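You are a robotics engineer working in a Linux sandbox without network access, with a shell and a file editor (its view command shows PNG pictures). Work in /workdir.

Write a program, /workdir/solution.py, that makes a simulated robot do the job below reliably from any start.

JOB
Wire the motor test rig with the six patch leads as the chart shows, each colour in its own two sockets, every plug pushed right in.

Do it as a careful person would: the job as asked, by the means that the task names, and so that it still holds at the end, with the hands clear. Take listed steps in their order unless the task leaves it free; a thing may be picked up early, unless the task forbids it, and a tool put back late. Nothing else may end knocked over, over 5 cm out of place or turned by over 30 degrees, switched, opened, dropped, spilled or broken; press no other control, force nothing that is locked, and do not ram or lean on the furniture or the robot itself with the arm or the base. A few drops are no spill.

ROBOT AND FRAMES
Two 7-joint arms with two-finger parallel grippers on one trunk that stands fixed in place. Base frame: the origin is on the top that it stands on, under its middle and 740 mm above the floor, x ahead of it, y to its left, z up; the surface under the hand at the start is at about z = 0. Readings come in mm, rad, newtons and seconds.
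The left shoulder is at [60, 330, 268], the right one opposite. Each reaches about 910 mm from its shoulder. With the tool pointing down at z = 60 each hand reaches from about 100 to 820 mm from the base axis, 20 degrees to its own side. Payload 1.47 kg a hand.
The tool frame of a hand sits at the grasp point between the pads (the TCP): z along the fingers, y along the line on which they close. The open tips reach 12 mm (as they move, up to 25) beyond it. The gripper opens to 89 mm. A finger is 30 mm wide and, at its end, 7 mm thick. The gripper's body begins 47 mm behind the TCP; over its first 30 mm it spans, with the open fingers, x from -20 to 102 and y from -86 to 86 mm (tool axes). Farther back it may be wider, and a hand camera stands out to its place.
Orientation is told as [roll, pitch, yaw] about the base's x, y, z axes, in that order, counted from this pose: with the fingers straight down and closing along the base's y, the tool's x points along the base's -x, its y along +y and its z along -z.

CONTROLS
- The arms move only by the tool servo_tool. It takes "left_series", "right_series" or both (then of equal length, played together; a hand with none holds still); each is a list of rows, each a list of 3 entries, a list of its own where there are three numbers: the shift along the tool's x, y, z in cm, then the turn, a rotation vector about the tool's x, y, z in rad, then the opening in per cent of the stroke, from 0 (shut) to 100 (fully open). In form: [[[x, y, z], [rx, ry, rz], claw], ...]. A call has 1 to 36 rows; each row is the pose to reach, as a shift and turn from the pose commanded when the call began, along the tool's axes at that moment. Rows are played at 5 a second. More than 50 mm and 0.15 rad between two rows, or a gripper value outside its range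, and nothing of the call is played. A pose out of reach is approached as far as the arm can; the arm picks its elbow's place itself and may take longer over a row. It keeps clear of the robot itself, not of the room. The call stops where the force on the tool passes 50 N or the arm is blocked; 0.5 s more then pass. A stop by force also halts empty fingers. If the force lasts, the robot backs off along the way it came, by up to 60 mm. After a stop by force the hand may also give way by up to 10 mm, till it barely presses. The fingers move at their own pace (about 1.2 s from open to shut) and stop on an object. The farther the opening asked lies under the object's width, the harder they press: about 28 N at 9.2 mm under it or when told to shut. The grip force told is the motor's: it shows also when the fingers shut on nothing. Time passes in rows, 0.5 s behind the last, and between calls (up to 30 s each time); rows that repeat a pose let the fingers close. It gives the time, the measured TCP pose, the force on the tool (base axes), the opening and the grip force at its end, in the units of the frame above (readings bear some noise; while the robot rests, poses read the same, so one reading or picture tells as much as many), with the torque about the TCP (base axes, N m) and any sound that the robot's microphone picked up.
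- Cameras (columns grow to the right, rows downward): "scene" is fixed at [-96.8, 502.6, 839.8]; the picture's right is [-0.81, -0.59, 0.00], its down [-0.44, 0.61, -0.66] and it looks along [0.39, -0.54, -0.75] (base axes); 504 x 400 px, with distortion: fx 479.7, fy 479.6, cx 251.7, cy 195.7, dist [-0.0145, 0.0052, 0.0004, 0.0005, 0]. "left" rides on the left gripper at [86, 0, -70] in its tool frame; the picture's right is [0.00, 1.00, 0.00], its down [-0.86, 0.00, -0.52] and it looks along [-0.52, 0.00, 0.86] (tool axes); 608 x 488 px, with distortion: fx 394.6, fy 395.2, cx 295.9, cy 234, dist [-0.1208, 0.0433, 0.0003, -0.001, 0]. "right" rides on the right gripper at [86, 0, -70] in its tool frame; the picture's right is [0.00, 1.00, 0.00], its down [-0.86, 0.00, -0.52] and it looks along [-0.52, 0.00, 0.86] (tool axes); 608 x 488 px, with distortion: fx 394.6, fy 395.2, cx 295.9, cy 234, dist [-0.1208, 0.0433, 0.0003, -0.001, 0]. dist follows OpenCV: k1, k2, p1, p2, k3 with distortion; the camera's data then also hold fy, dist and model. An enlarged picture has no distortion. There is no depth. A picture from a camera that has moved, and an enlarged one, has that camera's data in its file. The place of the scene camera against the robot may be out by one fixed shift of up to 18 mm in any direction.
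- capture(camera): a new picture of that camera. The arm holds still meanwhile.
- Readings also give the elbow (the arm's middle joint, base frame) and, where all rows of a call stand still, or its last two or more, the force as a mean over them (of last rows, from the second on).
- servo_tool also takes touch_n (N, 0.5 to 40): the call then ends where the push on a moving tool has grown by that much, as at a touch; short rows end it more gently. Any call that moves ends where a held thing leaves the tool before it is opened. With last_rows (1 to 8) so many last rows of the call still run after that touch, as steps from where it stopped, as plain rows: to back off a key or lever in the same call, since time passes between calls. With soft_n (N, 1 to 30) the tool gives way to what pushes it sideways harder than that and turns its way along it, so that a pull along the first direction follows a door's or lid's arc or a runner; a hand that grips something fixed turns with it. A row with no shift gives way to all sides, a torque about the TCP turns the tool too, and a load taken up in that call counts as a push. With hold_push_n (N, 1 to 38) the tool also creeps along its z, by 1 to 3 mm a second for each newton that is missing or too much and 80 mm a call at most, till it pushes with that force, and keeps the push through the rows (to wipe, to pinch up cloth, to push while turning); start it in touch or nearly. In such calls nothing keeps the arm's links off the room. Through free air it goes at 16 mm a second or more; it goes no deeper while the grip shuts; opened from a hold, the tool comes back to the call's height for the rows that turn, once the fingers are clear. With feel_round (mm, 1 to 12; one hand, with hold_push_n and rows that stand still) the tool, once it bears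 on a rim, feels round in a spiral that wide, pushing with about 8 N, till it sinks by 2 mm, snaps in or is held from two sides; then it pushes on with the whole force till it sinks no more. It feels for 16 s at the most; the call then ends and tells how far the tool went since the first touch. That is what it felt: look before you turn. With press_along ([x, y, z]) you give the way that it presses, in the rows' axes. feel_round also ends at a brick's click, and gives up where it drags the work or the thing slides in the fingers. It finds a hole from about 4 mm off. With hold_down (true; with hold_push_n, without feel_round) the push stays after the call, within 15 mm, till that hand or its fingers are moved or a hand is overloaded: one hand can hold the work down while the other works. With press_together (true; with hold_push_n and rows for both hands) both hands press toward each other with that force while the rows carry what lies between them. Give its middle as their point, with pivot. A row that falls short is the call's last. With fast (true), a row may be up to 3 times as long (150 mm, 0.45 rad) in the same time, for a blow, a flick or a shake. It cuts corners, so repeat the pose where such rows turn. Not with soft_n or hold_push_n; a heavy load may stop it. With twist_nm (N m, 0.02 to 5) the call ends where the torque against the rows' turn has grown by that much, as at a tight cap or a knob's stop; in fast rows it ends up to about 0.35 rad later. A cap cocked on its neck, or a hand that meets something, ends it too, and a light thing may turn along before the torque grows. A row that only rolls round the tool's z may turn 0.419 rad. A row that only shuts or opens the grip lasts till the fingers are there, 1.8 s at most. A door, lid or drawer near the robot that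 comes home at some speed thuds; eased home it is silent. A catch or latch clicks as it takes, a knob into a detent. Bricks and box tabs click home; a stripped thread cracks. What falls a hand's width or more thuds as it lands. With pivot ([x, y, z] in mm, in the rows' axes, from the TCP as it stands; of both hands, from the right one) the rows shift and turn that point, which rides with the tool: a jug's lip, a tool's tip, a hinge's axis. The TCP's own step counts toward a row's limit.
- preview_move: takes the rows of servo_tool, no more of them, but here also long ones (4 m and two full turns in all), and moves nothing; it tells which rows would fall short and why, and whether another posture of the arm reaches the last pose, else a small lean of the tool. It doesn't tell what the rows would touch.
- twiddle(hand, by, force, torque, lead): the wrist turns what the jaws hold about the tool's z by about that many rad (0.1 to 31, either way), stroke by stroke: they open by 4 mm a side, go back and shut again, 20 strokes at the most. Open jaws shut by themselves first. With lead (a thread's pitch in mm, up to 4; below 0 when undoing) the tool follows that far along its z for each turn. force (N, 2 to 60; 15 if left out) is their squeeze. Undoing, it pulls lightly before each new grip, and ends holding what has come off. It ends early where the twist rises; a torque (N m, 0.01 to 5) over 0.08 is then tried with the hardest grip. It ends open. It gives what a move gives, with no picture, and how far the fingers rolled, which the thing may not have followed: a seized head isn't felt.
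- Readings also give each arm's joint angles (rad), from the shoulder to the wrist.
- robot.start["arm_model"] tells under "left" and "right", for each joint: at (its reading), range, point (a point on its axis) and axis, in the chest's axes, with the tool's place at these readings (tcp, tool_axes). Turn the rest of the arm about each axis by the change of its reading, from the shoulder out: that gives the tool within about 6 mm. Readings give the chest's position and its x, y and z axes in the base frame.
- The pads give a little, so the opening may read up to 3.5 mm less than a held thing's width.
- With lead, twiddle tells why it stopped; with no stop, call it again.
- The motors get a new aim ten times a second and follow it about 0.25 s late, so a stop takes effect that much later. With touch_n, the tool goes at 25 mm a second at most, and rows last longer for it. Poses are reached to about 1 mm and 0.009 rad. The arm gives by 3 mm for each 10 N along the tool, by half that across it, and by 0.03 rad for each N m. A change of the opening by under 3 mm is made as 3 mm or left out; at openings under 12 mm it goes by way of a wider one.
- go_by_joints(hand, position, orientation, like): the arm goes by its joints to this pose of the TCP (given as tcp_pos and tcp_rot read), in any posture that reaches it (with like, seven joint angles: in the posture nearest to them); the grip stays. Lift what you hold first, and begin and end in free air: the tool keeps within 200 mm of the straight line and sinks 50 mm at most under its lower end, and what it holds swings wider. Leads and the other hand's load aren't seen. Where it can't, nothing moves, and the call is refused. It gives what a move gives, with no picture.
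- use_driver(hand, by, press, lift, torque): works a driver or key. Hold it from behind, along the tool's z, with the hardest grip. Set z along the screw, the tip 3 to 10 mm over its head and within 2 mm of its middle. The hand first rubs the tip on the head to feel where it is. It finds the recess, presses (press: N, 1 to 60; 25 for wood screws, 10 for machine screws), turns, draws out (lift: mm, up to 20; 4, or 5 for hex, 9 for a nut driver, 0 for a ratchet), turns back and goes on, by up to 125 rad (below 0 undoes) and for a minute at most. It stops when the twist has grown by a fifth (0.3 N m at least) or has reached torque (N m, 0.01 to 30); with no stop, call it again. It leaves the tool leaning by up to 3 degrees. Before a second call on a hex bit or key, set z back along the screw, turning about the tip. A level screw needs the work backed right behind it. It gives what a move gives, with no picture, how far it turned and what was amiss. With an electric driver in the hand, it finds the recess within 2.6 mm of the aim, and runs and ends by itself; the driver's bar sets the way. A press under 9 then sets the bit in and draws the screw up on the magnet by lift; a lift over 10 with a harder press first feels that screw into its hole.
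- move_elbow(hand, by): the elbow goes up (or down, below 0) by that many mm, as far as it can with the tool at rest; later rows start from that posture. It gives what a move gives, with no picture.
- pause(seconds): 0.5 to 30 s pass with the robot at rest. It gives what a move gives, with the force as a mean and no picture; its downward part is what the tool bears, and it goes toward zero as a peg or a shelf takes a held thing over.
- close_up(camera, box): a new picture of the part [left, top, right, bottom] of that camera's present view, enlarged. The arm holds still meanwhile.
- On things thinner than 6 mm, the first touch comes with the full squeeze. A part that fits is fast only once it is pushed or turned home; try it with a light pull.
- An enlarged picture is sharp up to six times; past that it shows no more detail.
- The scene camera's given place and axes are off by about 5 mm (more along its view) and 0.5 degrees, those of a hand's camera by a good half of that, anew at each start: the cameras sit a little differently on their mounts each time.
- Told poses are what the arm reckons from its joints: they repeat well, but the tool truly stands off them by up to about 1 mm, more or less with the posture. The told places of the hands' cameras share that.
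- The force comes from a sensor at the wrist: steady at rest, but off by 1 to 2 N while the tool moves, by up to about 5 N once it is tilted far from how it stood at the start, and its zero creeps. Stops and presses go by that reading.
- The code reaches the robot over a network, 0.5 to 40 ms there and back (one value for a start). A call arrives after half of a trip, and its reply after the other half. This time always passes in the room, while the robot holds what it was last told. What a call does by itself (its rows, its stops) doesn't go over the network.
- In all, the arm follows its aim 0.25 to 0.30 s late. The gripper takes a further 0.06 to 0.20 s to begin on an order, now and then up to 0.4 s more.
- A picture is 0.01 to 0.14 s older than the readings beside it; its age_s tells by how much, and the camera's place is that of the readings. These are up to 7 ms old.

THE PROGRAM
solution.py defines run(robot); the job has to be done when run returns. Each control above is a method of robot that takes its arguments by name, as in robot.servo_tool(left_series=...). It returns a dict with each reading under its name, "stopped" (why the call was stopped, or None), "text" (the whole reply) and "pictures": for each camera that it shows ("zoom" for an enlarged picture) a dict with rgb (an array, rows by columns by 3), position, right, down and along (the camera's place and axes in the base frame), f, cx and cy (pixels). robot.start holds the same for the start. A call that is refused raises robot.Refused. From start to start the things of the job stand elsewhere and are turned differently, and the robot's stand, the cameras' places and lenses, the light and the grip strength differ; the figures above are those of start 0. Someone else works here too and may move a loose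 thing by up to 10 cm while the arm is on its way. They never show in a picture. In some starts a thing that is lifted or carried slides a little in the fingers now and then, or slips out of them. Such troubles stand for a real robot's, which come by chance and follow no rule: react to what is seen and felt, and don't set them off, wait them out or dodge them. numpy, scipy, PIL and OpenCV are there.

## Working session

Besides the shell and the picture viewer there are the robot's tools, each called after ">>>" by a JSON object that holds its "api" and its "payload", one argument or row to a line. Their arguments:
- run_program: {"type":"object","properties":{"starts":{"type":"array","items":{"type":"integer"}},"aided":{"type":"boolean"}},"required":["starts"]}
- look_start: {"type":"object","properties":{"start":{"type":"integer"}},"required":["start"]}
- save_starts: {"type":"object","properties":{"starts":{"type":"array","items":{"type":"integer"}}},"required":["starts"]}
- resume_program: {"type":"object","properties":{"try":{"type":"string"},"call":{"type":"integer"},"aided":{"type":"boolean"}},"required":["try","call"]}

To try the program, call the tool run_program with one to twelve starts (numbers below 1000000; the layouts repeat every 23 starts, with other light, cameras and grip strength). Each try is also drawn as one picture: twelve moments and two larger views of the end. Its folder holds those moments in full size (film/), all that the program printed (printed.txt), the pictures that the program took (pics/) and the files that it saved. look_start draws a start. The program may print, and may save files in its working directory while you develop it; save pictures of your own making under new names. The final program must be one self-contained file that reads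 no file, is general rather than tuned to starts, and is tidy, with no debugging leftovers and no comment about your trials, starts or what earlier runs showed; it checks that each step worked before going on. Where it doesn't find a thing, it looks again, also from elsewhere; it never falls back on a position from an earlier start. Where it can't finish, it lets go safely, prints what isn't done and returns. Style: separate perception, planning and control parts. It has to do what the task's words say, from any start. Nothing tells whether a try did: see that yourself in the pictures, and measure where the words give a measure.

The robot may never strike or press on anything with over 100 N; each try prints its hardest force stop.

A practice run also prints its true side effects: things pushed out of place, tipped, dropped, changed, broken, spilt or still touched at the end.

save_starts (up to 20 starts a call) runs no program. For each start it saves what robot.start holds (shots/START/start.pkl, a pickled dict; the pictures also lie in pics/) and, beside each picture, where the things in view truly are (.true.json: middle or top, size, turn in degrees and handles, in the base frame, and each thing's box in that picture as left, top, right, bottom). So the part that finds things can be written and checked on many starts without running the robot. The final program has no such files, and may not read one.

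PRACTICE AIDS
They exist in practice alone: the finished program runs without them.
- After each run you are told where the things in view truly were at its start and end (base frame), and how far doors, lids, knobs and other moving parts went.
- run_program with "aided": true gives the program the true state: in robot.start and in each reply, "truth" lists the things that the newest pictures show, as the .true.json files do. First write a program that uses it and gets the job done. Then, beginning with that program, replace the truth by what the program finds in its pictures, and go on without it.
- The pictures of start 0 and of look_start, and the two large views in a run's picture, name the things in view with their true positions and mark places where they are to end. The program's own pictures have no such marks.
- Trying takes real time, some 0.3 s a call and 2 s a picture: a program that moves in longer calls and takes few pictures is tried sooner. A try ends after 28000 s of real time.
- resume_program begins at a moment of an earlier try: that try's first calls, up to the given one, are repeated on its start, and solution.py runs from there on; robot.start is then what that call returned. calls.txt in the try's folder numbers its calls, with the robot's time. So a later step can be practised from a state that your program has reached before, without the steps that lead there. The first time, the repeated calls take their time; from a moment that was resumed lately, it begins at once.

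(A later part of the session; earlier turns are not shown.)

```bash
cd /workdir && cat src/a_head.py src/a_station.py src/b_view.py src/c_rig.py src/c_schart.py
```

```text
import itertools

import cv2
import numpy as np
from scipy import ndimage
from scipy.optimize import least_squares
from scipy.spatial import cKDTree
from scipy.spatial.transform import Rotation

# ======================================================================
# Geometry helpers
# ======================================================================

HANDS = ("left", "right")
UP = np.array([0.0, 0.0, 1.0])
TOOL_DOWN = np.diag([-1.0, 1.0, -1.0])


def unit(v):
    v = np.asarray(v, float)
    return v / (np.linalg.norm(v, axis=-1, keepdims=True) + 1e-12)


def turn(rotvec):
    return Rotation.from_rotvec(rotvec).as_matrix()


def turn_between(a, b):
    """Rotation vector, in the axes of frame a, that takes frame a to frame b."""
    return Rotation.from_matrix(a.T @ b).as_rotvec()


def frames_of(poses):
    """Tool frames of poses; a pose is x, y, z, roll, pitch, yaw."""
    angles = np.asarray(poses, float)[..., 3:]
    return Rotation.from_euler("xyz", angles.reshape(-1, 3)).as_matrix().reshape(angles.shape + (3,)) @ TOOL_DOWN


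def pose_of(position, frame):
    return np.concatenate([position, Rotation.from_matrix(frame @ TOOL_DOWN).as_euler("xyz")], -1)


def carried(poses, points):
    """Where points that are given in the tool's axes are at each pose."""
    return np.asarray(points, float) @ frames_of(poses).swapaxes(-1, -2) + np.asarray(poses)[..., None, :3]


def pose_with(point, place, angles):
    """The pose of these angles that brings a point of the tool to a place."""
    place, angles = np.broadcast_arrays(np.asarray(place, float), np.asarray(angles, float))
    return np.concatenate([place - frames_of(np.concatenate([place, angles], -1)) @ point, angles], -1)


def shifted(pose, shift):
    return pose + np.concatenate([shift, np.zeros_like(shift)], -1)


def raised(pose, height):
    return shifted(pose, np.asarray(height, float)[..., None] * UP)


def heading(v):
    return np.arctan2(v[..., 1], v[..., 0])


def level(angle):
    return np.stack([np.cos(angle), np.sin(angle), 0.0 * angle], -1)


def wrap(angle):
    return (angle + np.pi) % (2 * np.pi) - np.pi


def lifted(xy, z):
    xy = np.asarray(xy, float)[..., :2]
    return np.concatenate([xy, np.broadcast_to(np.asarray(z, float)[..., None], xy.shape[:-1] + (1,))], -1)


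def sample(image, uv):
    """Bilinear values of an image at pixel places of any shape."""
    flat = np.asarray(uv, np.float32).reshape(-1, 2)
    width = 1024
    padded = np.zeros((-(-len(flat) // width) * width, 2), np.float32)
    padded[:len(flat)] = flat
    out = cv2.remap(image, padded.reshape(-1, width, 2), None, cv2.INTER_LINEAR, borderMode=cv2.BORDER_REPLICATE)
    return out.reshape((-1,) + image.shape[2:])[:len(flat)].reshape(np.shape(uv)[:-1] + image.shape[2:])



def corner_distance(a, b, c):
    """Signed distance from a solid, given the signed distances from three of its faces."""
    outside = np.sqrt(np.maximum(a, 0) ** 2 + np.maximum(b, 0) ** 2 + np.maximum(c, 0) ** 2)
    return outside + np.minimum(np.maximum(np.maximum(a, b), c), 0)

# ======================================================================
# The workstation, in the rig's own frame (origin on the table under the rig's middle)
# ======================================================================

PANEL_Z, RACK_Z, BOARD_Z = 42.0, 20.0, 10.0
SOCKETS = {
    "PULSE": (-78, 154), "0 V": (-28, 154), "+12 V": (22, 154),
    "GROUND": (-82, 52), "SPEED": (-82, 0), "OUT B": (-82, -52), "POWER": (-32, 52), "OUT A": (-32, -52),
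    "IN": (50, 52), "OUT": (50, -52), "PLUS": (-78, -154), "MINUS": (-18, -154),
}
SOCKET_POINTS = lifted(np.array(list(SOCKETS.values())), PANEL_Z)
RING_RADIUS = 7.5

# Blocks that stand on the table: x from, x to, y from, y to, height.
MODULES = [(-111, 111, 105, 203, PANEL_Z), (-111, -5, -79, 79, PANEL_Z),
           (14, 111, -79, 79, PANEL_Z), (-111, 111, -203, -105, PANEL_Z)]
RACKS = [(-124, 124, 242, 366, RACK_Z), (-124, 124, -366, -242, RACK_Z)]
BOARD = (-120, 120, -213, 213, BOARD_Z)
MOTOR = (53, 89, -188, -118, 78)
TRAY = (-135, 145, 400, 600, 26)
NEIGHBOURS = [(-150, 160, 600, 1500, 90), (160, 420, 380, 1500, 270)]
SURFACES = np.array(MODULES + RACKS + [BOARD, MOTOR], float)
BLOCKS = np.array(MODULES + RACKS + [BOARD, MOTOR, TRAY] + NEIGHBOURS, float)
SIDE_WALL_Y, BACK_WALL_X = -520.0, 410.0


def within(block, xy, margin=0.0):
    return ((xy[..., 0] > block[0] - margin) & (xy[..., 0] < block[1] + margin)
            & (xy[..., 1] > block[2] - margin) & (xy[..., 1] < block[3] + margin))


class Rig:
    """Where the rig stands in the base frame."""

    def __init__(self, x, y, yaw):
        self.place = np.array([x, y, yaw], float)
        self.origin, self.axes = np.array([x, y, 0.0]), turn(yaw * UP)
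        self.sockets = dict(zip(SOCKETS, self.to_base(SOCKET_POINTS)))

    def to_base(self, points):
        return np.asarray(points, float) @ self.axes.T + self.origin

    def to_local(self, points):
        return (np.asarray(points, float) - self.origin) @ self.axes

    def height(self, points, margin=0.0):
        """Height of the highest surface within `margin` of each point."""
        local = self.to_local(lifted(points, 0.0))
        return np.max([within(block, local, margin) * block[4] for block in SURFACES], 0)

# ======================================================================
# Perception: pictures
# ======================================================================

class View:
    """A picture with its camera; `mount` is the camera's measured shift and turn in its own axes."""

    def __init__(self, picture, mount=None):
        self.picture = picture
        self.rgb = picture["rgb"]
        self.size = np.array(self.rgb.shape[1::-1])
        self.focal = np.array([picture["f"], picture.get("fy", picture["f"])])
        self.centre = np.array([picture["cx"], picture["cy"]])
        self.dist = picture.get("dist")
        axes = np.column_stack([picture["right"], picture["down"], picture["along"]])
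        mount = np.zeros(6) if mount is None else mount
        self.position = np.asarray(picture["position"], float) + axes @ mount[:3]
        self.axes = Rotation.from_matrix(axes).as_matrix() @ turn(mount[3:])

    def _distort(self, xy):
        if self.dist is None:
            return xy
        k1, k2, p1, p2, k3 = self.dist
        x, y = xy[..., 0], xy[..., 1]
        r2 = np.minimum(x * x + y * y, 2.0)
        gain = 1 + r2 * (k1 + r2 * (k2 + r2 * k3))
        return np.stack([x * gain + 2 * p1 * x * y + p2 * (r2 + 2 * x * x),
                         y * gain + p1 * (r2 + 2 * y * y) + 2 * p2 * x * y], -1)

    def project(self, points):
        local = (np.asarray(points, float) - self.position) @ self.axes
        return self._distort(local[..., :2] / np.maximum(local[..., 2:], 1.0)) * self.focal + self.centre

    def rays(self, uv):
        seen = (np.asarray(uv, float) - self.centre) / self.focal
        xy = seen.copy()
        for _ in range(0 if self.dist is None else 8):
            xy += seen - self._distort(xy)
        return unit(lifted(xy, 1.0) @ self.axes.T)

    def on_plane(self, uv, z):
        rays = self.rays(uv)
        return self.position + rays * ((z - self.position[2]) / rays[..., 2])[..., None]

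    def contains(self, uv, margin=0.0):
        return np.all((uv >= margin) & (uv <= self.size - 1 - margin), -1)

    def px_per_mm(self, point):
        return self.focal[0] / ((np.asarray(point) - self.position) @ self.axes[:, 2])


# ======================================================================
# Perception: the rig's place and the hand cameras' mounts
# ======================================================================

def plan_view(view, low, high, z, px_per_mm):
    """The picture redrawn on a level plane (rows along x, columns along y), and where it shows anything."""
    xs, ys = (np.arange(low[i], high[i], 1 / px_per_mm) for i in range(2))
    points = lifted(np.stack(np.meshgrid(xs, ys, indexing="ij"), -1), z)
    uv = view.project(points)
    ahead = unit(points - view.position) @ view.axes[:, 2] > 0.6
    return sample(view.rgb, uv), view.contains(uv, 1) & ahead


def sigmoid(x):
    return 1 / (1 + np.exp(-np.clip(x, -30, 30)))


def locate_rig(views):
    """The rig's rough place, from the pattern of bench, wood and panels; and its lead over any other place."""
    low, high, scale = np.array([-100.0, -1000.0]), np.array([800.0, 900.0]), 0.25
    evidence = {z: 0.0 for z in (0.0, RACK_Z, PANEL_Z)}
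    for view in views:
        log = np.log(view.rgb.reshape(-1, 3) + 8.0)
        brightest = log[log.sum(1) >= np.percentile(log.sum(1), 92)]
        neutral = np.median(brightest[:, 2] - brightest[:, 0])
        for z in evidence:
            rgb, shown = plan_view(view, low, high, z, scale)
            log = np.log(rgb + 8.0)
            blueness = log[..., 2] - log[..., 0] - neutral
            bench, wood = sigmoid((blueness - 0.25) / 0.05), sigmoid((-blueness - 0.42) / 0.05)
            evidence[z] = evidence[z] + np.dstack([bench, wood]) * shown[..., None]

    grid = np.stack(np.meshgrid(np.arange(-180, 181, 1 / scale), np.arange(-420, 421, 1 / scale), indexing="ij"), -1)
    results = []
    for yaw in np.radians(np.arange(-12, 13, 3)):
        local = grid @ turn(yaw * UP)[:2, :2]
        panels, racks = (np.any([within(b, local) for b in blocks], 0) for blocks in (MODULES, RACKS))
        bench = ~(racks | within(BOARD, local)) & (local[..., 0] < 160) & (np.abs(local[..., 1]) < 400)
        weights = {0.0: bench[..., None] * [0.5, -0.5], RACK_Z: racks[..., None] * [-1.0, 1.0],
                   PANEL_Z: panels[..., None] * [-1.0, -0.5]}
        total = sum(cv2.filter2D(evidence[z].astype(np.float32)[..., k], -1, weights[z][..., k].astype(np.float32),
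                                 borderType=cv2.BORDER_CONSTANT) for z in evidence for k in range(2))
        results.append((yaw, total))
    yaw, total = max(results, key=lambda r: r[1].max())
    peak = np.array(np.unravel_index(total.argmax(), total.shape))
    far = np.linalg.norm(np.moveaxis(np.indices(total.shape), 0, -1) - peak, axis=-1) > 60 * scale
    return Rig(*(low + peak / scale), yaw), total.max() / max(total[far].max(), 1.0)


def ring_kernel(inner, outer, px_per_mm):
    half = int(np.ceil(outer * px_per_mm)) + 1
    radius = np.hypot(*np.mgrid[-half:half + 1, -half:half + 1])
    kernel = np.clip(outer * px_per_mm - radius + 0.5, 0, 1) * np.clip(radius - inner * px_per_mm + 0.5, 0, 1)
    return (kernel / kernel.sum()).astype(np.float32)


def ring_likeness(rgb, px_per_mm):
    """How well each place of a plan view matches a socket: a dark ring on the panel, with a dark hole."""
    log = np.log(rgb.mean(-1).astype(np.float32) + 20)
    panel, ring = (ring_kernel(*radii, px_per_mm) for radii in ((8.0, 9.5), (6.2, 7.4)))
    sectors = []
    for angle in np.arange(6) * np.pi / 3:
        means = []
        for kernel in (panel, ring):
            half = len(kernel) // 2
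            rows, columns = np.mgrid[-half:half + 1, -half:half + 1]
            part = kernel * np.maximum(np.cos(np.arctan2(columns, rows) - angle), 0) ** 4
            means.append(cv2.filter2D(log, -1, (part / part.sum()).astype(np.float32)))
        sectors.append(means[0] - means[1])
    metal, hole = (cv2.filter2D(log, -1, ring_kernel(*radii, px_per_mm)) for radii in ((3.2, 5.2), (-1, 2.0)))
    return np.min(sectors, 0) + 0.3 * np.clip(metal - hole, -0.5, 0.5)


def sight_sockets(view, rig):
    """The pixel places of the empty sockets that the view shows, by socket number."""
    scale, search = 2.0, 30
    low = rig.origin[:2] - [150, 230]
    rgb, shown = plan_view(view, low, low + [300, 460], PANEL_Z, scale)
    likeness = ring_likeness(rgb, scale) * ndimage.binary_erosion(shown, iterations=int(10 * scale))
    spread = cv2.GaussianBlur(cv2.dilate(np.clip(likeness, 0, 0.3), np.ones((7, 7), np.uint8)), (0, 0), 2)
    reach = int(search * scale)

    def pattern(yaw):
        places = Rig(*rig.place[:2], rig.place[2] + yaw).to_base(SOCKET_POINTS)[:, :2]
        cells = np.round((places - low) * scale).astype(int)
        total = sum(spread[r - reach:r + reach + 1, c - reach:c + reach + 1] for r, c in cells)
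        return total.max(), cells + np.unravel_index(total.argmax(), total.shape) - reach

    _, cells = max((pattern(yaw) for yaw in np.radians(np.arange(-5, 6))), key=lambda p: p[0])
    sightings = {}
    for number, cell in enumerate(cells):
        window = likeness[cell[0] - 8:cell[0] + 9, cell[1] - 8:cell[1] + 9]
        if window.shape == (17, 17) and window.max() > 0.2:
            peak = ndimage.center_of_mass(np.maximum(window - 0.6 * window.max(), 0))
            sightings[number] = view.project(lifted(low + (cell - 8 + peak) / scale, PANEL_Z))
    return sightings


def calibrate(sighted, rig):
    """The rig's place and each hand camera's mount, from (hand, picture, sightings) triples; and the misfit."""
    spread = np.tile([3.0] * 3 + [0.005] * 3, 2)

    def unpack(values):
        return Rig(*values[:3]), dict(zip(HANDS, values[3:].reshape(2, 6)))

    def misfit(values):
        trial, mounts = unpack(values)
        sockets = trial.to_base(SOCKET_POINTS)
        gaps = [(View(picture, mounts[hand]).project(sockets[list(seen)]) - list(seen.values())).ravel() / 0.6
                for hand, picture, seen in sighted if seen]
        return np.concatenate(gaps + [values[3:] / spread])

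    fit = least_squares(misfit, np.r_[rig.place, np.zeros(12)], loss="soft_l1", x_scale=np.r_[3, 3, 0.01, spread])
    return *unpack(fit.x), 0.6 * float(np.percentile(np.abs(fit.fun[:-12]), 80))

# ======================================================================
# Perception: the chart
# ======================================================================

CHART_LEAN, CHART_HEIGHT = np.radians(27.0), 265.0


class Chart:
    """The leaning board; `foot` is the middle of its lower edge and `yaw` the way that it leans."""

    def __init__(self, foot, yaw, half_width=210.0):
        self.foot, self.yaw, self.half_width = np.asarray(foot, float), yaw, half_width
        self.left = level(yaw + np.pi / 2)
        self.upward = np.sin(CHART_LEAN) * level(yaw) + np.cos(CHART_LEAN) * UP
        self.facing = np.cross(self.upward, self.left)

    def distance(self, points):
        offset = points - self.foot
        return corner_distance(offset @ self.facing, np.abs(offset @ self.left) - self.half_width,
                               offset[..., 2] - CHART_HEIGHT)
```

```bash
cd /workdir && cat src/d_plug.py src/g_arm.py
```

```text
# ======================================================================
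# Perception: the pose of a plug, from its outline
# ======================================================================
# A plug's frame sits where the boot meets the axis: x along the boot, z along the pin.

BODY_RADIUS, BODY_TOP, BODY_FOOT = 6.0, -15.0, 9.0
PIN_RADIUS, PIN_TIP = 1.85, 25.0
BOOT_END = 16.0
CABLE_RADIUS = 1.6
BODY, BOOT, PIN, DOT = range(4)


class Plug:
    def __init__(self, origin, frame, score=0.0):
        self.origin, self.frame, self.score = np.asarray(origin, float), frame, score
        self.boot, self.pin = frame[:, 0], frame[:, 2]
        self.tip = self.origin + PIN_TIP * self.pin
        self.boot_end = self.origin + BOOT_END * self.boot
        self.top = self.origin + BODY_TOP * self.pin
        self.middle = self.origin + (BODY_TOP + BODY_FOOT) / 2 * self.pin
        self.tilt = float(np.arccos(np.clip(-self.pin[2], -1, 1)))


def _passes_cylinder(points, rays, axis, radius, low, high):
    """Whether the lines through the points cut a finite cylinder round a frame axis."""
    across = [i for i in range(3) if i != axis]
    p, d = points[..., across], rays[..., across]
    dd = (d * d).sum(-1) + 1e-9
    middle = -(p * d).sum(-1) / dd
    room = middle ** 2 - ((p * p).sum(-1) - radius ** 2) / dd
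    centre = points[..., axis] + middle * rays[..., axis]
    reach = np.sqrt(np.maximum(room, 0)) * np.abs(rays[..., axis])
    return (room > 0) & (centre + reach > low) & (centre - reach < high)


def plug_outline(eyes, step):
    """Outline points, their outward normals, lengths and parts, for camera places in the plug's frame."""
    eyes = eyes[:, None, :]
    pieces = []

    def sides(part, axis, low, high, radii):
        along = np.linspace(low, high, max(2, int((high - low) / step) + 1))
        direction = np.eye(3)[axis]
        spine = along[:, None] * direction
        normal = np.cross(direction, unit(spine - eyes))
        length = np.linalg.norm(normal, axis=-1) * (high - low) / len(along)
        radius = np.linspace(*radii, len(along))[:, None]
        for sign in (1, -1):
            pieces.append((spine + sign * radius * unit(normal), sign * unit(normal), length, part))

    def rim(part, z, outward, radius, bevel, whole):
        angles = np.linspace(0, 2 * np.pi, max(8, int(2 * np.pi * radius / step)), endpoint=False)
        radial = np.stack([np.cos(angles), np.sin(angles), 0 * angles], -1)
        spine = (radius - bevel) * radial + (z - outward * bevel) * UP
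        sight = unit(spine - eyes)
        normal = np.cross(np.cross(UP, radial), sight)
        length = np.linalg.norm(normal, axis=-1) * 2 * np.pi * radius / len(angles)
        normal = unit(normal) * np.sign((normal * (radial + 1e-3 * outward * UP)).sum(-1))[..., None]
        facing = sight[..., 2] * outward < -0.25
        shown = facing if whole else normal[..., 2] * outward > 0
        pieces.append((spine + 0.85 * bevel * normal, normal, length * shown, part))

    sides(BODY, 2, BODY_TOP + 1.5, BODY_FOOT - 1.5, (BODY_RADIUS, BODY_RADIUS))
    rim(BODY, BODY_TOP, -1, BODY_RADIUS, 1.0, False)
    rim(BODY, BODY_FOOT, 1, BODY_RADIUS, 1.0, False)
    sides(BOOT, 0, 7.0, BOOT_END - 0.5, (3.1, 2.35))
    sides(PIN, 2, BODY_FOOT + 1.0, PIN_TIP - 2.5, (PIN_RADIUS, PIN_RADIUS))
    rim(PIN, PIN_TIP, 1, 1.6, 1.0, False)
    rim(DOT, BODY_TOP, -1, 2.0, 0.0, True)

    points, normals, lengths = (np.concatenate([p[i] for p in pieces], 1) for i in range(3))
    parts = np.concatenate([np.full(p[0].shape[1], p[3]) for p in pieces])
    rays = unit(points - eyes)
    on_body = _passes_cylinder(points, rays, 2, BODY_RADIUS, BODY_TOP, BODY_FOOT)
    on_boot = _passes_cylinder(points, rays, 0, 3.2, 4.0, BOOT_END)
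    hidden = np.select([parts == BODY, parts == BOOT, parts == PIN],
                       [on_boot, on_body, on_body & (rays[..., 2] > 0)], False)
    return points, normals, lengths * ~hidden, parts


def edge_channels(rgb):
    """Log brightness and two log colour ratios: steps in them don't depend on the light."""
    log = np.log(rgb.astype(np.float32) + 12.0)
    r, g, b = log[..., 0], log[..., 1], log[..., 2]
    return np.dstack([(r + g + b) / 3, 2.0 * (r - g), 1.5 * ((r + g) / 2 - b)])


class PlugFitter:
    """Lays the plug's outline over one or more views."""

    DIRECTIONS = 8

    def __init__(self, views, near):
        self.views = views
        self.scales = [v.px_per_mm(near) for v in views]
        self.channels = [cv2.GaussianBlur(edge_channels(v.rgb), (0, 0), max(0.7, 0.08 * s))
                         for v, s in zip(views, self.scales)]
        self._edge_maps = {}

    def edge_map(self, i, slack):
        """Edge strength for each direction, spread over `slack` mm, and the map's scale."""
        if (i, slack) not in self._edge_maps:
            shrink = min(1.0, 4.0 / self.scales[i])
            small = cv2.resize(self.channels[i], None, fx=shrink, fy=shrink, interpolation=cv2.INTER_AREA)
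            du, dv = cv2.Scharr(small, -1, 1, 0) / 16, cv2.Scharr(small, -1, 0, 1) / 16
            uu, vv, uv = (du * du).sum(-1), (dv * dv).sum(-1), (du * dv).sum(-1)
            angle = 0.5 * np.arctan2(2 * uv, uu - vv)
            strength = np.sqrt(uu + vv)
            strength = strength ** 2 / (strength ** 2 + 0.12 ** 2)
            radius = slack * self.scales[i] * shrink
            disc = cv2.getStructuringElement(cv2.MORPH_ELLIPSE, (2 * int(radius * 0.7) + 1,) * 2)
            maps = [cv2.GaussianBlur(cv2.dilate((strength * np.cos(angle - a) ** 12).astype(np.float32), disc),
                                     (0, 0), 0.5 * radius)
                    for a in np.arange(self.DIRECTIONS) * np.pi / self.DIRECTIONS]
            self._edge_maps[i, slack] = np.array(maps), shrink
        return self._edge_maps[i, slack]

    def outline(self, view, origins, frames, step):
        eyes = np.einsum("nji,nj->ni", frames, view.position - origins)
        points, normals, lengths, parts = plug_outline(eyes, step)
        points = points @ frames.transpose(0, 2, 1) + origins[:, None]
        uv = view.project(points)
        outward = view.project(points + 0.1 * normals @ frames.transpose(0, 2, 1)) - uv
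        return points, uv, unit(outward), lengths, parts

    def rough_scores(self, origins, frames, slack):
        """Mean edge strength along the outline for many poses."""
        total = np.zeros(len(origins))
        for i, view in enumerate(self.views):
            maps, shrink = self.edge_map(i, slack)
            for a in range(0, len(origins), 2000):
                _, uv, normal, lengths, _ = self.outline(view, origins[a:a + 2000], frames[a:a + 2000], 3.5)
                k = np.round(np.arctan2(normal[..., 1], normal[..., 0]) * self.DIRECTIONS / np.pi).astype(int)
                u = np.clip((uv[..., 0] + 0.5) * shrink, 0, maps.shape[2] - 1).astype(int)
                v = np.clip((uv[..., 1] + 0.5) * shrink, 0, maps.shape[1] - 1).astype(int)
                found = maps[k % self.DIRECTIONS, v, u] * view.contains(uv)
                total[a:a + 2000] += (found * lengths).sum(1) / (lengths.sum(1) + 20)
        return total / len(self.views)

    def nearest_edges(self, i, uv, normal, reach):
        """For each outline point, the offset in mm of the best edge across it, and its strength."""
        offsets = np.linspace(-reach, reach, 25)
        scale = self.scales[i]
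        places = uv[:, None] + offsets[:, None] * scale * normal[:, None]
        half = max(1.0, 0.15 * scale) * normal[:, None]
        step = np.linalg.norm(sample(self.channels[i], places + half) - sample(self.channels[i], places - half), axis=-1)
        merit = np.sqrt(step) * (1 - 0.35 * (offsets / reach) ** 2)
        merit[:, 1:-1] *= (step[:, 1:-1] >= step[:, :-2]) & (step[:, 1:-1] >= step[:, 2:])
        best = merit[:, 1:-1].argmax(1) + 1
        rows = np.arange(len(uv))
        strength = step[rows, best] * (merit[rows, best] > 0)
        return offsets[best], strength ** 2 / (strength ** 2 + 0.07 ** 2)

    def refine(self, origin, frame, reaches=(2.5, 2.5, 2.0, 2.0, 1.6, 1.6, 1.2, 0.9, 0.7, 0.5, 0.5), prior=None):
        """Gauss-Newton steps toward the edges. `prior` maps a pose to extra residuals."""
        for reach in reaches:
            rows, gaps = [], []
            for i, view in enumerate(self.views):
                points, uv, normal, lengths, parts = (a[0] if a.ndim > 1 else a for a in
                                                      self.outline(view, origin[None], frame[None], 1.0))
                offset, strength = self.nearest_edges(i, uv, normal, reach)
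                weight = lengths * strength * view.contains(uv, 2) / (1 + (offset / (0.45 * reach)) ** 2)
                shift = np.stack([((view.project(points + 0.1 * e) - uv) * normal).sum(-1) for e in np.eye(3)], -1)
                shift /= 0.1 * self.scales[i]
                root = np.sqrt(weight)
                rows.append(np.hstack([shift, np.cross(points - origin, shift) / 15]) * root[:, None])
                gaps.append(offset * root)
            if prior is not None:
                now = prior(origin, frame)
                moved = [prior(origin + e[:3], turn(e[3:] / 15) @ frame) for e in 0.1 * np.eye(6)]
                rows.append((np.array(moved) - now).T / 0.1)
                gaps.append(-now)
            jacobian, gap = np.vstack(rows), np.concatenate(gaps)
            change = np.linalg.solve(jacobian.T @ jacobian + 0.03 * np.eye(6), jacobian.T @ gap)
            origin, frame = origin + change[:3], turn(change[3:] / 15) @ frame
        return Plug(origin, frame, self.score(origin, frame))

    def score(self, origin, frame):
        """Share of the outline that lies on an edge."""
        shares = []
        for i, view in enumerate(self.views):
            _, uv, normal, lengths, _ = self.outline(view, origin[None], frame[None], 1.0)
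            tolerance = max(0.3, 1.0 / self.scales[i])
            offset, strength = self.nearest_edges(i, uv[0], normal[0], 3 * tolerance)
            good = strength * np.exp(-0.5 * (offset / tolerance) ** 2) * view.contains(uv[0], 2)
            shares.append((good * lengths[0]).sum() / (lengths[0].sum() + 10))
        return float(np.mean(shares))

    def best_of(self, origins, frames, slack, tries, prior=None):
        """Refines the best few, mutually different, of many poses and returns the winner."""
        scores = self.rough_scores(origins, frames, slack)
        marks = np.hstack([origins + PIN_TIP * frames[:, :, 2], origins + BOOT_END * frames[:, :, 0]])
        plugs = []
        for _ in range(tries):
            k = scores.argmax()
            plugs.append(self.refine(origins[k], frames[k], prior=prior))
            scores[np.linalg.norm(marks - marks[k], axis=1) < 7.0] = -1
        best = max(plugs, key=lambda p: p.score)
        return max(best, self.refine(best.origin, best.frame, prior=prior), key=lambda p: p.score)


def fit_held_plug(views, tcp, tool):
    """The plug that hangs by its cable at the camera's side of the fingers."""
    fitter = PlugFitter(views, tcp + tool @ [34, 0, 25])
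    grid = np.array(list(itertools.product(np.radians(np.arange(-180, 180, 8)), np.radians(np.arange(-20, 30, 8)),
                                           np.radians(np.arange(-16, 17, 8)), np.arange(14.0, 27.0, 1.5))))
    frames = tool @ Rotation.from_euler("xyz", np.c_[grid[:, 0], -grid[:, 1], grid[:, 2]]).as_matrix() @ turn(np.pi * UP)
    ends = tcp + np.c_[grid[:, 3], np.zeros(len(grid)), np.full(len(grid), 21.0)] @ tool.T

    def at_fingertips(origin, frame):
        end = (origin + BOOT_END * frame[:, 0] - tcp) @ tool
        return np.array([0.05 * end[1], 0.08 * (end[2] - 21.0)])

    return fitter.best_of(ends - BOOT_END * frames[:, :, 0], frames, 1.0, 12, at_fingertips)


# ======================================================================
# Planning: the arms' kinematics and the room round them
# ======================================================================

CAMERA_PLACE = np.array([86.0, 0.0, -70.0])
CAMERA_AXES = np.column_stack([[0, 1, 0], unit([-0.856, 0, -0.517]), unit([-0.517, 0, 0.856])])
FINGER_HALF_WIDTH, FINGER_THICKNESS = 15.0, 7.0


def finger_reach(opening):
    """How far the finger ends stand beyond the TCP."""
    return float(np.interp(opening, [0, 12, 25, 53, 89], [24.2, 24.8, 24.6, 21.7, 11.8]))


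def hand_boxes(opening):
    """The gripper as boxes in the tool's axes: x from, x to, y from, y to, z from, z to."""
    gap, end = opening / 2, finger_reach(opening)
    finger = [(-15, 15, gap, gap + FINGER_THICKNESS, end - 17, end),
              (-15, 15, gap, gap + 13, end - 40, end - 17),
              (-16, 16, gap + 5, gap + 28, end - 54, end - 36),
              (-18, 18, 12, max(58, gap + 42), -62, end - 54)]
    mirrored = [(x0, x1, -y1, -y0, z0, z1) for x0, x1, y0, y1, z0, z1 in finger]
    body = [(-22, 22, -55, 55, -77, -47), (-40, 40, -58, 58, -150, -77),
            (78, 96, -22, 22, -84, -64), (85, 107, -22, 22, -100, -80)]
    return np.array(finger + mirrored + body, float)


def hand_points(opening, spacing=12.0):
    """Points along the edges and end faces of the gripper's boxes."""
    points = []
    for box in hand_boxes(opening):
        size = spacing * (1.0 if box[5] > -45 else 2.0)
        ticks = [np.linspace(box[2 * i], box[2 * i + 1], int(np.ceil((box[2 * i + 1] - box[2 * i]) / size)) + 1)
                 for i in range(3)]
        grid = np.array(list(itertools.product(*ticks)))
        faces = (grid == box[0::2]) | (grid == box[1::2])
        points.append(grid[(faces.sum(1) >= 2) | (grid[:, 2] == box[5])])
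    return np.vstack(points)


class Kinematics:
    """One arm's joints, for many postures at once."""

    def __init__(self, start, hand):
        model, chest = start["arm_model"][hand], np.array(start["chest position"], float)
        axes = np.array(start["chest axes"], float)
        self.rest, self.limits = np.array(model["at"]), np.array(model["range"])
        self.points, self.axes = np.array(model["point"]) @ axes + chest, unit(np.array(model["axis"]) @ axes)
        self.tcp, self.tool = np.array(model["tcp"]) @ axes + chest, (np.array(model["tool_axes"]) @ axes).T
        self.crosses = [np.cross(np.eye(3), axis) for axis in self.axes]
        self.shoulder, self.sense = self.points[0], np.sign(self.axes[0, 2])

    def forward(self, joints):
        """TCPs, tool frames, and a point on and the direction of each joint's axis."""
        frame, shift = np.tile(np.eye(3), (len(joints), 1, 1)), np.zeros((len(joints), 3))
        points, axes = np.empty((2, len(joints), 7, 3))
        change = (joints - self.rest)[..., None, None]
        for i, cross in enumerate(self.crosses):
            points[:, i], axes[:, i] = frame @ self.points[i] + shift, frame @ self.axes[i]
            frame = frame @ (np.eye(3) + np.sin(change[:, i]) * cross + (1 - np.cos(change[:, i])) * (cross @ cross))
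            shift = points[:, i] - frame @ self.points[i]
        return frame @ self.tcp + shift, frame @ self.tool, points, axes

    def approach(self, joints, poses, rounds):
        """Least joint motion toward the poses, as the servo makes it; and the error before the last round."""
        frames = frames_of(poses)
        for _ in range(rounds):
            tcp, tool, points, axes = self.forward(joints)
            error = np.hstack([(poses[..., :3] - tcp) / 300,
                               Rotation.from_matrix(frames @ tool.swapaxes(1, 2)).as_rotvec()])
            rates = np.concatenate([np.cross(axes, tcp[:, None] - points) / 300, axes], -1)
            change = (rates @ np.linalg.solve(rates.swapaxes(1, 2) @ rates + 1e-3 * np.eye(6), error[..., None]))[..., 0]
            joints = joints + change * np.minimum(1, 0.6 / (np.abs(change).max(1, keepdims=True) + 1e-9))
        return joints, np.linalg.norm(error, axis=1)

    def postures(self, poses, present):
        """Various postures that reach the poses, and the number of the pose that each belongs to."""
        seeds = np.array([(-swivel, 0.1, swivel, 1.9, wrist, 1.1, 0.0)
                          for swivel in (-1.4, -0.7, 0.0, 0.7, 1.4) for wrist in (-1.5, 0.0, 1.5)])
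        bearing = heading(poses[:, :3] - 250 * frames_of(poses)[:, :, 2] - self.shoulder)
        joints = seeds + (self.sense * bearing)[:, None, None] * np.eye(7)[0]
        joints = np.concatenate([joints, np.tile(present, (len(poses), 1, 1))], 1)
        numbers = np.repeat(np.arange(len(poses)), joints.shape[1])
        joints, wanted = joints.reshape(-1, 7), poses[numbers]
        spin = Rotation.from_matrix(self.forward(joints)[1].swapaxes(1, 2) @ frames_of(wanted)).as_quat()
        joints[:, 6] += self.sense * 2 * np.arctan2(spin[:, 2], spin[:, 3])
        joints, error = self.approach(joints, wanted, 12)
        joints[:, 0::2] = wrap(joints[:, 0::2])
        good = (error < 0.003) & (self.joint_margin(joints) > 0)
        joints, numbers = joints[good], numbers[good]
        _, first = np.unique(np.c_[numbers, np.round(joints / 0.35)], axis=0, return_index=True)
        return joints[first], numbers[first]

    def joint_margin(self, joints):
        """Distance from the joints' limits and from a stretched elbow, as mm."""
        free = np.minimum(joints - self.limits[:, 0], self.limits[:, 1] - joints).min(-1)
        return 250 * (np.minimum(free, joints[..., 3] - 0.45) - 0.04)

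    LINK_RADII = np.array([95, 66, 66, 66, 80, 62, 56, 56, 66, 52, 46, 60, 52, 30, 24], float)
    HAND_SPHERES = np.array([(0, 0, -110), (0, 0, -55), (90, 0, -82), (0, 0, 2)], float)
    UPPER_ARM, WRIST_AND_HAND, HAND = slice(0, 4), slice(8, 15), slice(11, 15)

    def spheres(self, joints):
        """Centres of the spheres that stand for the links and the hand."""
        tcp, tool, points, axes = self.forward(joints)
        shoulder, upper, elbow, wrist, flange = (points[:, i] for i in (0, 2, 3, 4, 6))
        forearm = axes[:, 4] * ((elbow - wrist) * axes[:, 4]).sum(-1, keepdims=True)
        links = [shoulder + k * (upper - shoulder) for k in (0, 0.35, 0.65, 0.95)] + [elbow]
        links += [wrist + k * forearm for k in (0.85, 0.6, 0.3, 0)] + [flange - k * tool[:, :, 2] for k in (105, 35)]
        return np.concatenate([np.stack(links, 1), self.HAND_SPHERES @ tool.swapaxes(1, 2) + tcp[:, None]], 1)


def segment_distance(points, a, b):
    along = np.clip((points - a) @ (b - a) / ((b - a) @ (b - a) + 1e-9), 0, 1)
    return np.linalg.norm(points - a - along[..., None] * (b - a), axis=-1)


class Room:
    """Clearances from the furniture and from the robot itself."""

    POST = [((0, 0, 0), (0, 0, 110), 52), ((20, 0, 115), (-90, 0, 115), 40), ((-15, 0, 120), (-110, 0, 900), 30)]

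    def __init__(self, rig, kinematics, joints):
        self.rig, self.kinematics, self.joints = rig, kinematics, joints
        self.chart = Chart(rig.to_base([165.0, 0.0, 0.0]), rig.place[2], half_width=290.0)
        self.columns = {hand: (lifted(k.shoulder, 0), k.shoulder, 64) for hand, k in kinematics.items()}

    def furniture_distance(self, points):
        """Distance from the table, the blocks on it, the chart and the walls; below zero inside them."""
        local = self.rig.to_local(points)
        x, y, z = local[..., 0], local[..., 1], local[..., 2]
        distance = np.minimum.reduce([z, y - SIDE_WALL_Y, BACK_WALL_X - x, self.chart.distance(points)])
        for x0, x1, y0, y1, top in BLOCKS:
            distance = np.minimum(distance, corner_distance(np.maximum(x0 - x, x - x1), np.maximum(y0 - y, y - y1), z - top))
        return distance

    def stand_distance(self, points, hands=HANDS):
        """Distance from the robot's post and the arms' columns."""
        capsules = self.POST + [self.columns[hand] for hand in hands]
        return np.min([segment_distance(points, np.array(a, float), np.array(b, float)) - r for a, b, r in capsules], 0)

    def arm_margin(self, hand, joints, with_hand=False):
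        """Least clearance of each posture; the hand counts against the furniture only if asked."""
        arm, other = self.kinematics[hand], HANDS[hand == "left"]
        centres, radii = arm.spheres(joints), arm.LINK_RADII
        furniture = self.furniture_distance(centres) - radii
        if not with_hand:
            furniture[:, arm.HAND] = np.inf
        stand = self.stand_distance(centres, [other]) - radii
        stand[:, 5:] = np.minimum(stand[:, 5:], self.stand_distance(centres[:, 5:], [hand]) - radii[5:])

        def apart(a, a_radii, b, b_radii):
            gaps = np.linalg.norm(a[:, :, None] - b[:, None], axis=-1) - a_radii[:, None] - b_radii
            return gaps.min((1, 2))

        outer, inner = arm.WRIST_AND_HAND, arm.UPPER_ARM
        others = self.kinematics[other].spheres(self.joints[other][None])
        return np.minimum.reduce([furniture.min(1), stand.min(1), arm.joint_margin(joints),
                                  apart(centres[:, outer], radii[outer], centres[:, inner], radii[inner]),
                                  apart(centres[:, arm.HAND], radii[arm.HAND], centres[:, 5:7], radii[5:7]),
                                  apart(centres, radii, others, radii) - 15])
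```

```bash
cd /workdir && cat dev/base.py dev/kin.py dev/x.py dev/y.py dev/e14.py dev/e15.py dev/e16.py dev/e17.py dev/dbg.py dev/mont.py; ls runs/021_start14 runs/021_start14/pics
```

```text
import numpy as np, cv2, pickle, time
from scipy.spatial.transform import Rotation as Rot
R0 = np.diag([-1.0, 1.0, -1.0])
def rpy2R(r): return Rot.from_euler('xyz', r).as_matrix() @ R0
def R2rpy(R): return Rot.from_matrix(R @ R0).as_euler('xyz')
def unit(v):
    v=np.asarray(v,float); return v/(np.linalg.norm(v,axis=-1,keepdims=True)+1e-12)
class Bot:
    def __init__(s, robot):
        s.r=robot; s.last=robot.start; s.claw={h:100.0 for h in('left','right')}; s.log=[]
        for h in s.claw:
            if s.last[h+'_opening']<85: s.claw[h]=0.0
    def upd(s,o):
        s.last={**s.last,**o}; return o
    def pose(s,h): return np.array(s.last[h+'_tcp_pos']), rpy2R(s.last[h+'_tcp_rot'])
    def rows(s,h,p,R,claw,step=40,ang=0.13):
        p0,Rr=s.pose(h)
        d=Rr.T@(np.array(p,float)-p0); w=Rot.from_matrix(Rr.T@R).as_rotvec()
        n=int(max(1,np.ceil(np.linalg.norm(d)/step),np.ceil(np.linalg.norm(w)/ang)))
        return [[list(d*k/n/10),list(w*k/n),claw] for k in range(1,n+1)]
    def move(s,h,p,R=None,claw=None,step=40,ang=0.13,**kw):
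        if claw is not None: s.claw[h]=claw
        if R is None: R=s.pose(h)[1]
        while True:
            rows=s.rows(h,p,R,s.claw[h],step,ang)
            o=s.upd(s.r.servo_tool(**{h+'_series':rows[:36]},**kw))
            if len(rows)<=36 or o['stopped']: break
        if o['stopped']: print('stopped',o['stopped'])
        return o
    def grip(s,h,claw):
        s.claw[h]=claw
        return s.upd(s.r.servo_tool(**{h+'_series':[[[0,0,0],[0,0,0],claw]]}))
    def cap(s,c):
        o=s.upd(s.r.capture(camera=c)); s.log.append(o); return o['pictures'][c]
    def zoom(s,c,box):
        o=s.upd(s.r.close_up(camera=c,box=[int(b) for b in box])); s.log.append(o); return o['pictures']['zoom']
    def save(s,name='log.pkl'): pickle.dump(s.log,open(name,'wb'))
def project(pic,P):
    P=np.atleast_2d(P)-pic['position']
    z=P@pic['along']; x=P@pic['right']/z; y=P@pic['down']/z
    if 'dist' in pic:
        k1,k2,p1,p2,k3=pic['dist']; r2=x*x+y*y; g=1+k1*r2+k2*r2*r2
        x,y=x*g+2*p1*x*y+p2*(r2+2*x*x), y*g+p1*(r2+2*y*y)+2*p2*x*y
    return np.c_[pic['f']*x+pic['cx'],pic.get('fy',pic['f'])*y+pic['cy']]
def around(pic,P,r):
    u,v=project(pic,P)[0]; return [u-r,v-r*0.8,u+r,v+r*0.8]
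CAM=np.array([86.0,0,-70]); LOOK=unit([-0.517,0,0.856])
def view(target,dist,R):
    return np.array(target)-R@LOOK*dist-R@CAM
def tr(b,col):
    return [(t['centre'],t['yaw'],t['tilt']) for t in b.last.get('truth',[]) if t['name']==col+' banana plug']
def step(b,h,d,n=3,**kw):
    R=b.pose(h)[1]; v=list(R.T@np.array(d,float)/10)
    return b.upd(b.r.servo_tool(**{h+'_series':[[v,[0,0,0],b.claw[h]]]*n},**kw))
def snd(o): return [l for l in o['text'].split('\n') if l.split(':')[0] not in ('clock','chest position','chest axes') and not l.startswith(('left','right'))]
np.set_printoptions(precision=2,suppress=True,linewidth=200)
class Kin:
    def __init__(s,m,chest,axes):
        A=np.array(axes,float).T; c=np.array(chest,float)
        s.q0=np.array(m['at']); s.lim=np.array(m['range'])
        s.pt=np.array(m['point'])@A.T+c; s.ax=np.array([unit(a) for a in np.array(m['axis'])@A.T])
        s.tcp=A@np.array(m['tcp'])+c; s.R=A@np.array(m['tool_axes']).T
        s.K=[np.cross(np.eye(3),a) for a in s.ax]
    def fk(s,q):
        R=np.eye(3); t=np.zeros(3); P=np.zeros((7,3)); W=np.zeros((7,3))
        for i in range(7):
            P[i]=R@s.pt[i]+t; W[i]=R@s.ax[i]; d=q[i]-s.q0[i]; K=s.K[i]
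            R=R@(np.eye(3)+np.sin(d)*K+(1-np.cos(d))*K@K); t=P[i]-R@s.pt[i]
        return R@s.tcp+t,R@s.R,P,W
    def ik(s,p,R,q,it=60,margin=0.05):
        q=np.array(q,float)
        for _ in range(it):
            t,Rt,P,W=s.fk(q)
            e=np.r_[(p-t)/300,Rot.from_matrix(R@Rt.T).as_rotvec()]
            if np.linalg.norm(e)<1e-3: return q
            J=np.r_[np.cross(W,t-P).T/300,W.T]
            dq=J.T@np.linalg.solve(J@J.T+1e-3*np.eye(6),e)
            q=np.clip(q+dq*min(1,0.5/np.abs(dq).max()),s.lim[:,0]+margin,s.lim[:,1]-margin)
        return None
def kins(st): return {h:Kin(st['arm_model'][h],st['chest position'],st['chest axes']) for h in ('left','right')}
def frame(z,x):
    z=unit(z); x=unit(np.array(x)-z*(z@np.array(x))); return np.c_[x,np.cross(z,x),z]
cam=np.array([[0,1,0],[-.856,0,-.517],[-.517,0,.856]])
MOUNT=np.r_[cam@[0.26,1.31,-4.88],cam@[-.0017,-.0044,-.0044]]
def look(b,name,col='red'):
    P,R=b.pose('left')
    z=b.zoom('left',[296-125,70,296+125,270]); b.log[-1]['pose']=(P,R)
    p=fit_held_plug([View(z,MOUNT)],P,R)
    roll=np.degrees(np.arctan2(p.pin@unit(np.cross(UP,R[:,0])),-p.pin[2]))
    print(f"{name} t={b.last['clock']} tcp={P} sc={p.score:.2f} end={(p.boot_end-P)@R} roll={roll:.0f} sag={np.degrees(np.arcsin(p.boot[2])):.0f} tip={p.tip} F={b.last['left_ft_force']}",tr(b,col))
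    return p
def fit_lying(views,c,z):
    fitter=PlugFitter(views,c)
    O=[];F=[]
    for yaw in np.radians(np.arange(0,360,12)):
        for tilt in np.radians([76,90]):
            a=level(yaw)*np.sin(tilt)-UP*np.cos(tilt)
            for s in (1,-1):
                bt=s*level(yaw+np.pi/2); Fm=np.c_[bt,np.cross(a,bt),a]
                for dx in (-2,0,2):
                    for dy in (-2,0,2):
                        O.append(np.array(c)+[dx,dy,0]-4*bt-5*a); F.append(Fm)
    return fitter.best_of(np.array(O),np.array(F),1.5,8)
def zoom_at(b,h,P,r=70):
    Pp,R=b.pose(h)
    l=R.T@(np.array(P)-Pp)-CAM; d=cam@l
    u,v=296+395*d[0]/d[2],234+395*d[1]/d[2]; r=395*r/d[2]/2
    z=b.zoom(h,[u-r,v-.8*r,u+r,v+.8*r]); b.log[-1]['pose']=(Pp,R)
    return View(z,MOUNT)
def grasp_frame(a,theta):
    n=unit(-UP+a*a[2]); z=np.cos(theta)*a+np.sin(theta)*n; x=-np.sin(theta)*a+np.cos(theta)*n
    return np.c_[x,np.cross(z,x),z],n

class Bot2(Bot):
    def __init__(s,robot):
        super().__init__(robot); s.cmd={h:s.pose(h) for h in s.claw}
    def move(s,h,p,R=None,claw=None,step=40,ang=0.13,hold=0,**kw):
        if claw is not None: s.claw[h]=claw
        if R is None: R=s.cmd[h][1]
        p0,Rr=s.cmd[h]
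        d=Rr.T@(np.array(p,float)-p0); w=Rot.from_matrix(Rr.T@R).as_rotvec()
        n=int(max(1,np.ceil(np.linalg.norm(d)/step),np.ceil(np.linalg.norm(w)/ang)))
        rows=[[list(d*k/n/10),list(w*k/n),s.claw[h]] for k in range(1,n+1)]
        o=s.upd(s.r.servo_tool(**{h+'_series':rows+rows[-1:]*hold},**kw))
        s.cmd[h]=(np.array(p,float),R)
        if o['stopped'] or 'hold_push_n' in kw: print('  stopped',o['stopped']); s.cmd[h]=s.pose(h)
        return o
    def joints(s,h,p,R,like=None):
        o=s.upd(s.r.go_by_joints(hand=h,position=list(map(float,p)),orientation=list(R2rpy(R)),**({'like':list(like)} if like is not None else {})))
        s.cmd[h]=s.pose(h); return o
def fit_any(views,c):
    fitter=PlugFitter(views,c); O=[];F=[]
    for yaw in np.radians(np.arange(0,360,15)):
        for tilt in np.radians([45,60,76,90]):
            a=level(yaw)*np.sin(tilt)-UP*np.cos(tilt)
            for r in np.radians([0,20,-20,180,160,200]):
                bt=turn(a*r)@level(yaw+np.pi/2); Fm=np.c_[bt,np.cross(a,bt),a]
                for dx in (-2,2):
                    for dy in (-2,2):
                        O.append(np.array(c)+[dx,dy,0]-4*bt-5*a); F.append(Fm)
    return fitter.best_of(np.array(O),np.array(F),1.5,8)
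def run(robot):
    b=Bot2(robot); h='left'; b.claw[h]=0
    P,Ri=b.pose(h); S=np.array([248,37,42.])
    b.move(h,P+[0,0,3],Ri,claw=24,hold=2); print(b.last['left_opening'])
    T=S+[0,0,35]-Ri@[-14.3,0,23.5]
    b.move(h,T,Ri); b.grip(h,0); zoom_at(b,h,S+[0,0,25]); print(tr(b,'black'))
    o=b.move(h,T-[0,0,22],Ri,step=2,touch_n=22); print(o['left_tcp_pos']-T,o['left_ft_force'],snd(o),tr(b,'black'))
    b.move(h,T+[0,0,60],Ri); print(tr(b,'black'))
    c=np.array([366,73,45.]); vs=[]
    for yaw in (np.radians(235),np.pi):
        R=rpy2R([0,0,yaw]); b.move(h,view(c,200,R),R,claw=100); vs.append(zoom_at(b,h,c))
    b.cap(h)
    p=fit_any(vs,c); print('plug',p.origin,p.pin,p.boot,p.score,tr(b,'black'))
    pickle.dump((p.origin,p.frame),open('p.pkl','wb'))
    b.save()
def run(robot):
    b=Bot2(robot); h='left'; K=kins(robot.start)
    def go(p,R,seed):
        q=K[h].ik(np.array(p,float),R,seed); t=b.last['clock']; q0=np.array(b.last[h+'_joint angles'])
        try: o=b.joints(h,p,R,q)
        except robot.Refused as e: print('refused',e); return
        print('dq',q-q0,'t',round(o['clock']-t,2),'err',np.array(o[h+'_joint angles'])-q,np.array(o[h+'_tcp_pos'])-p,snd(o))
    q=np.array(b.last[h+'_joint angles'])
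    go([400,300,250],rpy2R([0,0,1.0]),q)
    go([400,300,250],rpy2R([0,0,3.0]),q+[0,0,0,0,0,0,3])
    go([400,300,250],rpy2R([0,0,5.0]),q+[0,0,0,0,0,0,5])
    go([300,0,200],rpy2R([0,0,3.0]),q+[0,0,0,0,0,0,3])
    go([300,0,200],rpy2R([0,0,3.0]),np.array([1.,0.3,0,2,0,1.5,0]))
    go([300,0,200],rpy2R([0,0,3.0]),np.array([-2.,0.3,0,2,0,1.5,0]))
    go([330,100,150],rpy2R([0,0,np.pi/2]),np.array(b.last[h+'_joint angles']))
    b.grip(h,0)
    for al in (0,30,35,40,45):
        R=rpy2R([0,-np.radians(al),np.pi])
        b.move(h,[300,139,110],R); o=b.move(h,[300,139,60],R,touch_n=3,step=2)
        print(al,o['left_tcp_pos'],o['left_ft_force'],o['left_torque'],'corner',(b.pose(h)[0]+b.pose(h)[1]@[15,0,24.2])[2]); b.move(h,[300,139,110],R)
    b.move(h,[330,50,250],rpy2R([0,0,np.pi]))
    b.move('right',[330,-250,300],rpy2R([np.radians(70),0,0])@turn(np.array([0,0,0]))); b.cap('right'); b.log[-1]['pose']=b.pose(h); b.cap('scene')
    b.save()
def run(robot):
    b=Bot2(robot); h='left'
    R=rpy2R([0,0.35,0])
    R=rpy2R([0,0.35,np.pi])
    b.move(h,[400,250,300],rpy2R([0,0,np.pi/2])); 
    for t in ([300,480,0],[300,300,20],[300,130,42],[300,-15,42]):
        b.move(h,view(t,380,R),R); b.cap(h); b.log[-1]['pose']=b.pose(h)
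        if t[1]==130: b.move('right',[300,-330,330],R0)
    b.move(h,[400,250,300],R)
    h='right'; b.move(h,[400,-250,300],rpy2R([0,0,-np.pi/2])); 
    for t in ([300,-160,42],[300,-300,20]):
        b.move(h,view(t,380,R),R); b.cap(h); b.log[-1]['pose']=b.pose(h)
    R=rpy2R([0,0.9,np.pi])@np.eye(3)
    b.move(h,[400,-200,330],rpy2R([0,0,-np.pi/2])); b.move(h,[400,-100,330],R0); b.cap(h); b.log[-1]['pose']=b.pose(h)
    b.move('left',[400,200,330],rpy2R([0,0,np.pi/2])); b.grip('left',24); b.move(h,[400,-60,300],rpy2R([0,0,np.pi/2*0])); 
    b.cap('scene'); b.zoom('scene',around(robot.start['pictures']['scene'],[400,200,400],70)); b.log[-1]['pose']=b.pose('left')
    b.save()
def run(robot):
    b=Bot2(robot); K={h:Kinematics(robot.start,h) for h in HANDS}
    def goq(h,q):
        q0=np.array(b.last[h+'_joint angles']); q=np.array(q,float); n=int(np.ceil(np.abs(q-q0).max()/1.0))
        for k in range(1,n+1):
            qq=q0+(q-q0)*k/n; t,R,_,_=K[h].forward(qq[None]); b.joints(h,t[0],R[0],qq)
    def aim(eye,target):
        d=unit(np.array(target,float)-eye); r=unit(np.cross(d,UP)); A=np.c_[r,np.cross(d,r),d]@turn(np.array([-0.2,0,0])); R=A@CAMERA_AXES.T
        P=pose_of(np.array(eye)-R@CAMERA_PLACE,R); q0=np.array(b.last['left_joint angles'])
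        q,_=K['left'].postures(P[None],q0); q=q[np.abs(q-q0).sum(1).argmin()]; goq('left',q)
    def snap():
        b.cap('left'); b.log[-1]['q']=np.array(b.last['right_joint angles']); b.log[-1]['pose']=b.pose('right'); b.log[-1]['open']=b.last['right_opening']
    goq('left',[0,-0.3,0,1.7,0,1.7,0])
    aim(np.array([330,450,600.]),[100,-330,520])
    br=np.arctan2(780,270)
    goq('right',[-0.5,-0.2,0,1.5,0,1.8,0]); goq('right',[br-np.pi/2,0,0,1.57,0,1.57,0]); snap()
    goq('right',[br,0,0,0.9,0,1.2,0]); snap()
    goq('right',[0.5,0,0,1.57,0,1.57,0]); b.grip('right',24)
    P,R=b.pose('right'); aim(np.array([P[0],P[1]+430,P[2]+70]),P+[0,0,70])
    for j7 in (0.5,0.5-np.pi/2):
        goq('right',[0.5,0,0,1.57,0,1.57,j7]); b.zoom('left',[296-150,40,296+150,280]); b.log[-1]['q']=np.array(b.last['right_joint angles']); b.log[-1]['pose']=b.pose('right'); b.log[-1]['open']=b.last['right_opening']
    b.save()
import pickle,glob,time,sys,os
sys.path.insert(0,'/workdir/dev')
from mont import mont
for _f in sorted(glob.glob('/workdir/src/*.py')): exec(compile(open(_f).read(),_f,'exec'))
np.set_printoptions(precision=2,suppress=True,linewidth=200)
def draw_plug(view,plug,im=None,col=(0,255,0)):
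    im=view.rgb[...,::-1].copy() if im is None else im
    _,uv,n,l,parts=PlugFitter.outline(None,view,plug.origin[None],plug.frame[None],1.0)
    for p,w in zip(uv[0],l[0]):
        if w>0: cv2.circle(im,(int(round(p[0])),int(round(p[1]))),1,col,-1)
    return im
import sys,cv2,numpy as np
def mont(files,out,cols,scale=1.0,labels=None):
    ims=[cv2.imread(f) if isinstance(f,str) else f for f in files]
    ims=[cv2.resize(i,None,fx=scale,fy=scale,interpolation=cv2.INTER_AREA if scale<1 else cv2.INTER_CUBIC) for i in ims]
    h=max(i.shape[0] for i in ims);w=max(i.shape[1] for i in ims)
    rows=(len(ims)+cols-1)//cols
    M=np.zeros((rows*h,cols*w,3),np.uint8)
    for k,i in enumerate(ims):
        r,c=divmod(k,cols);M[r*h:r*h+i.shape[0],c*w:c*w+i.shape[1]]=i
        if labels: cv2.putText(M,str(labels[k]),(c*w+4,r*h+16),0,0.5,(0,255,255),1)
    cv2.imwrite(out,M)
if __name__=='__main__':
    out,cols,scale=sys.argv[1],int(sys.argv[2]),float(sys.argv[3])
    mont(sys.argv[4:],out,cols,scale,[f.split('/')[-1] for f in sys.argv[4:]])
runs/021_start14:
calls.txt
film
film.png
log.pkl
pics
printed.txt
solution.py

runs/021_start14/pics:
000_left.json
000_left.png
000_right.json
000_right.png
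000_scene.json
000_scene.png
011_left.json
011_left.png
015_left.json
015_left.png
022_zoom.json
022_zoom.png
025_zoom.json
025_zoom.png
```

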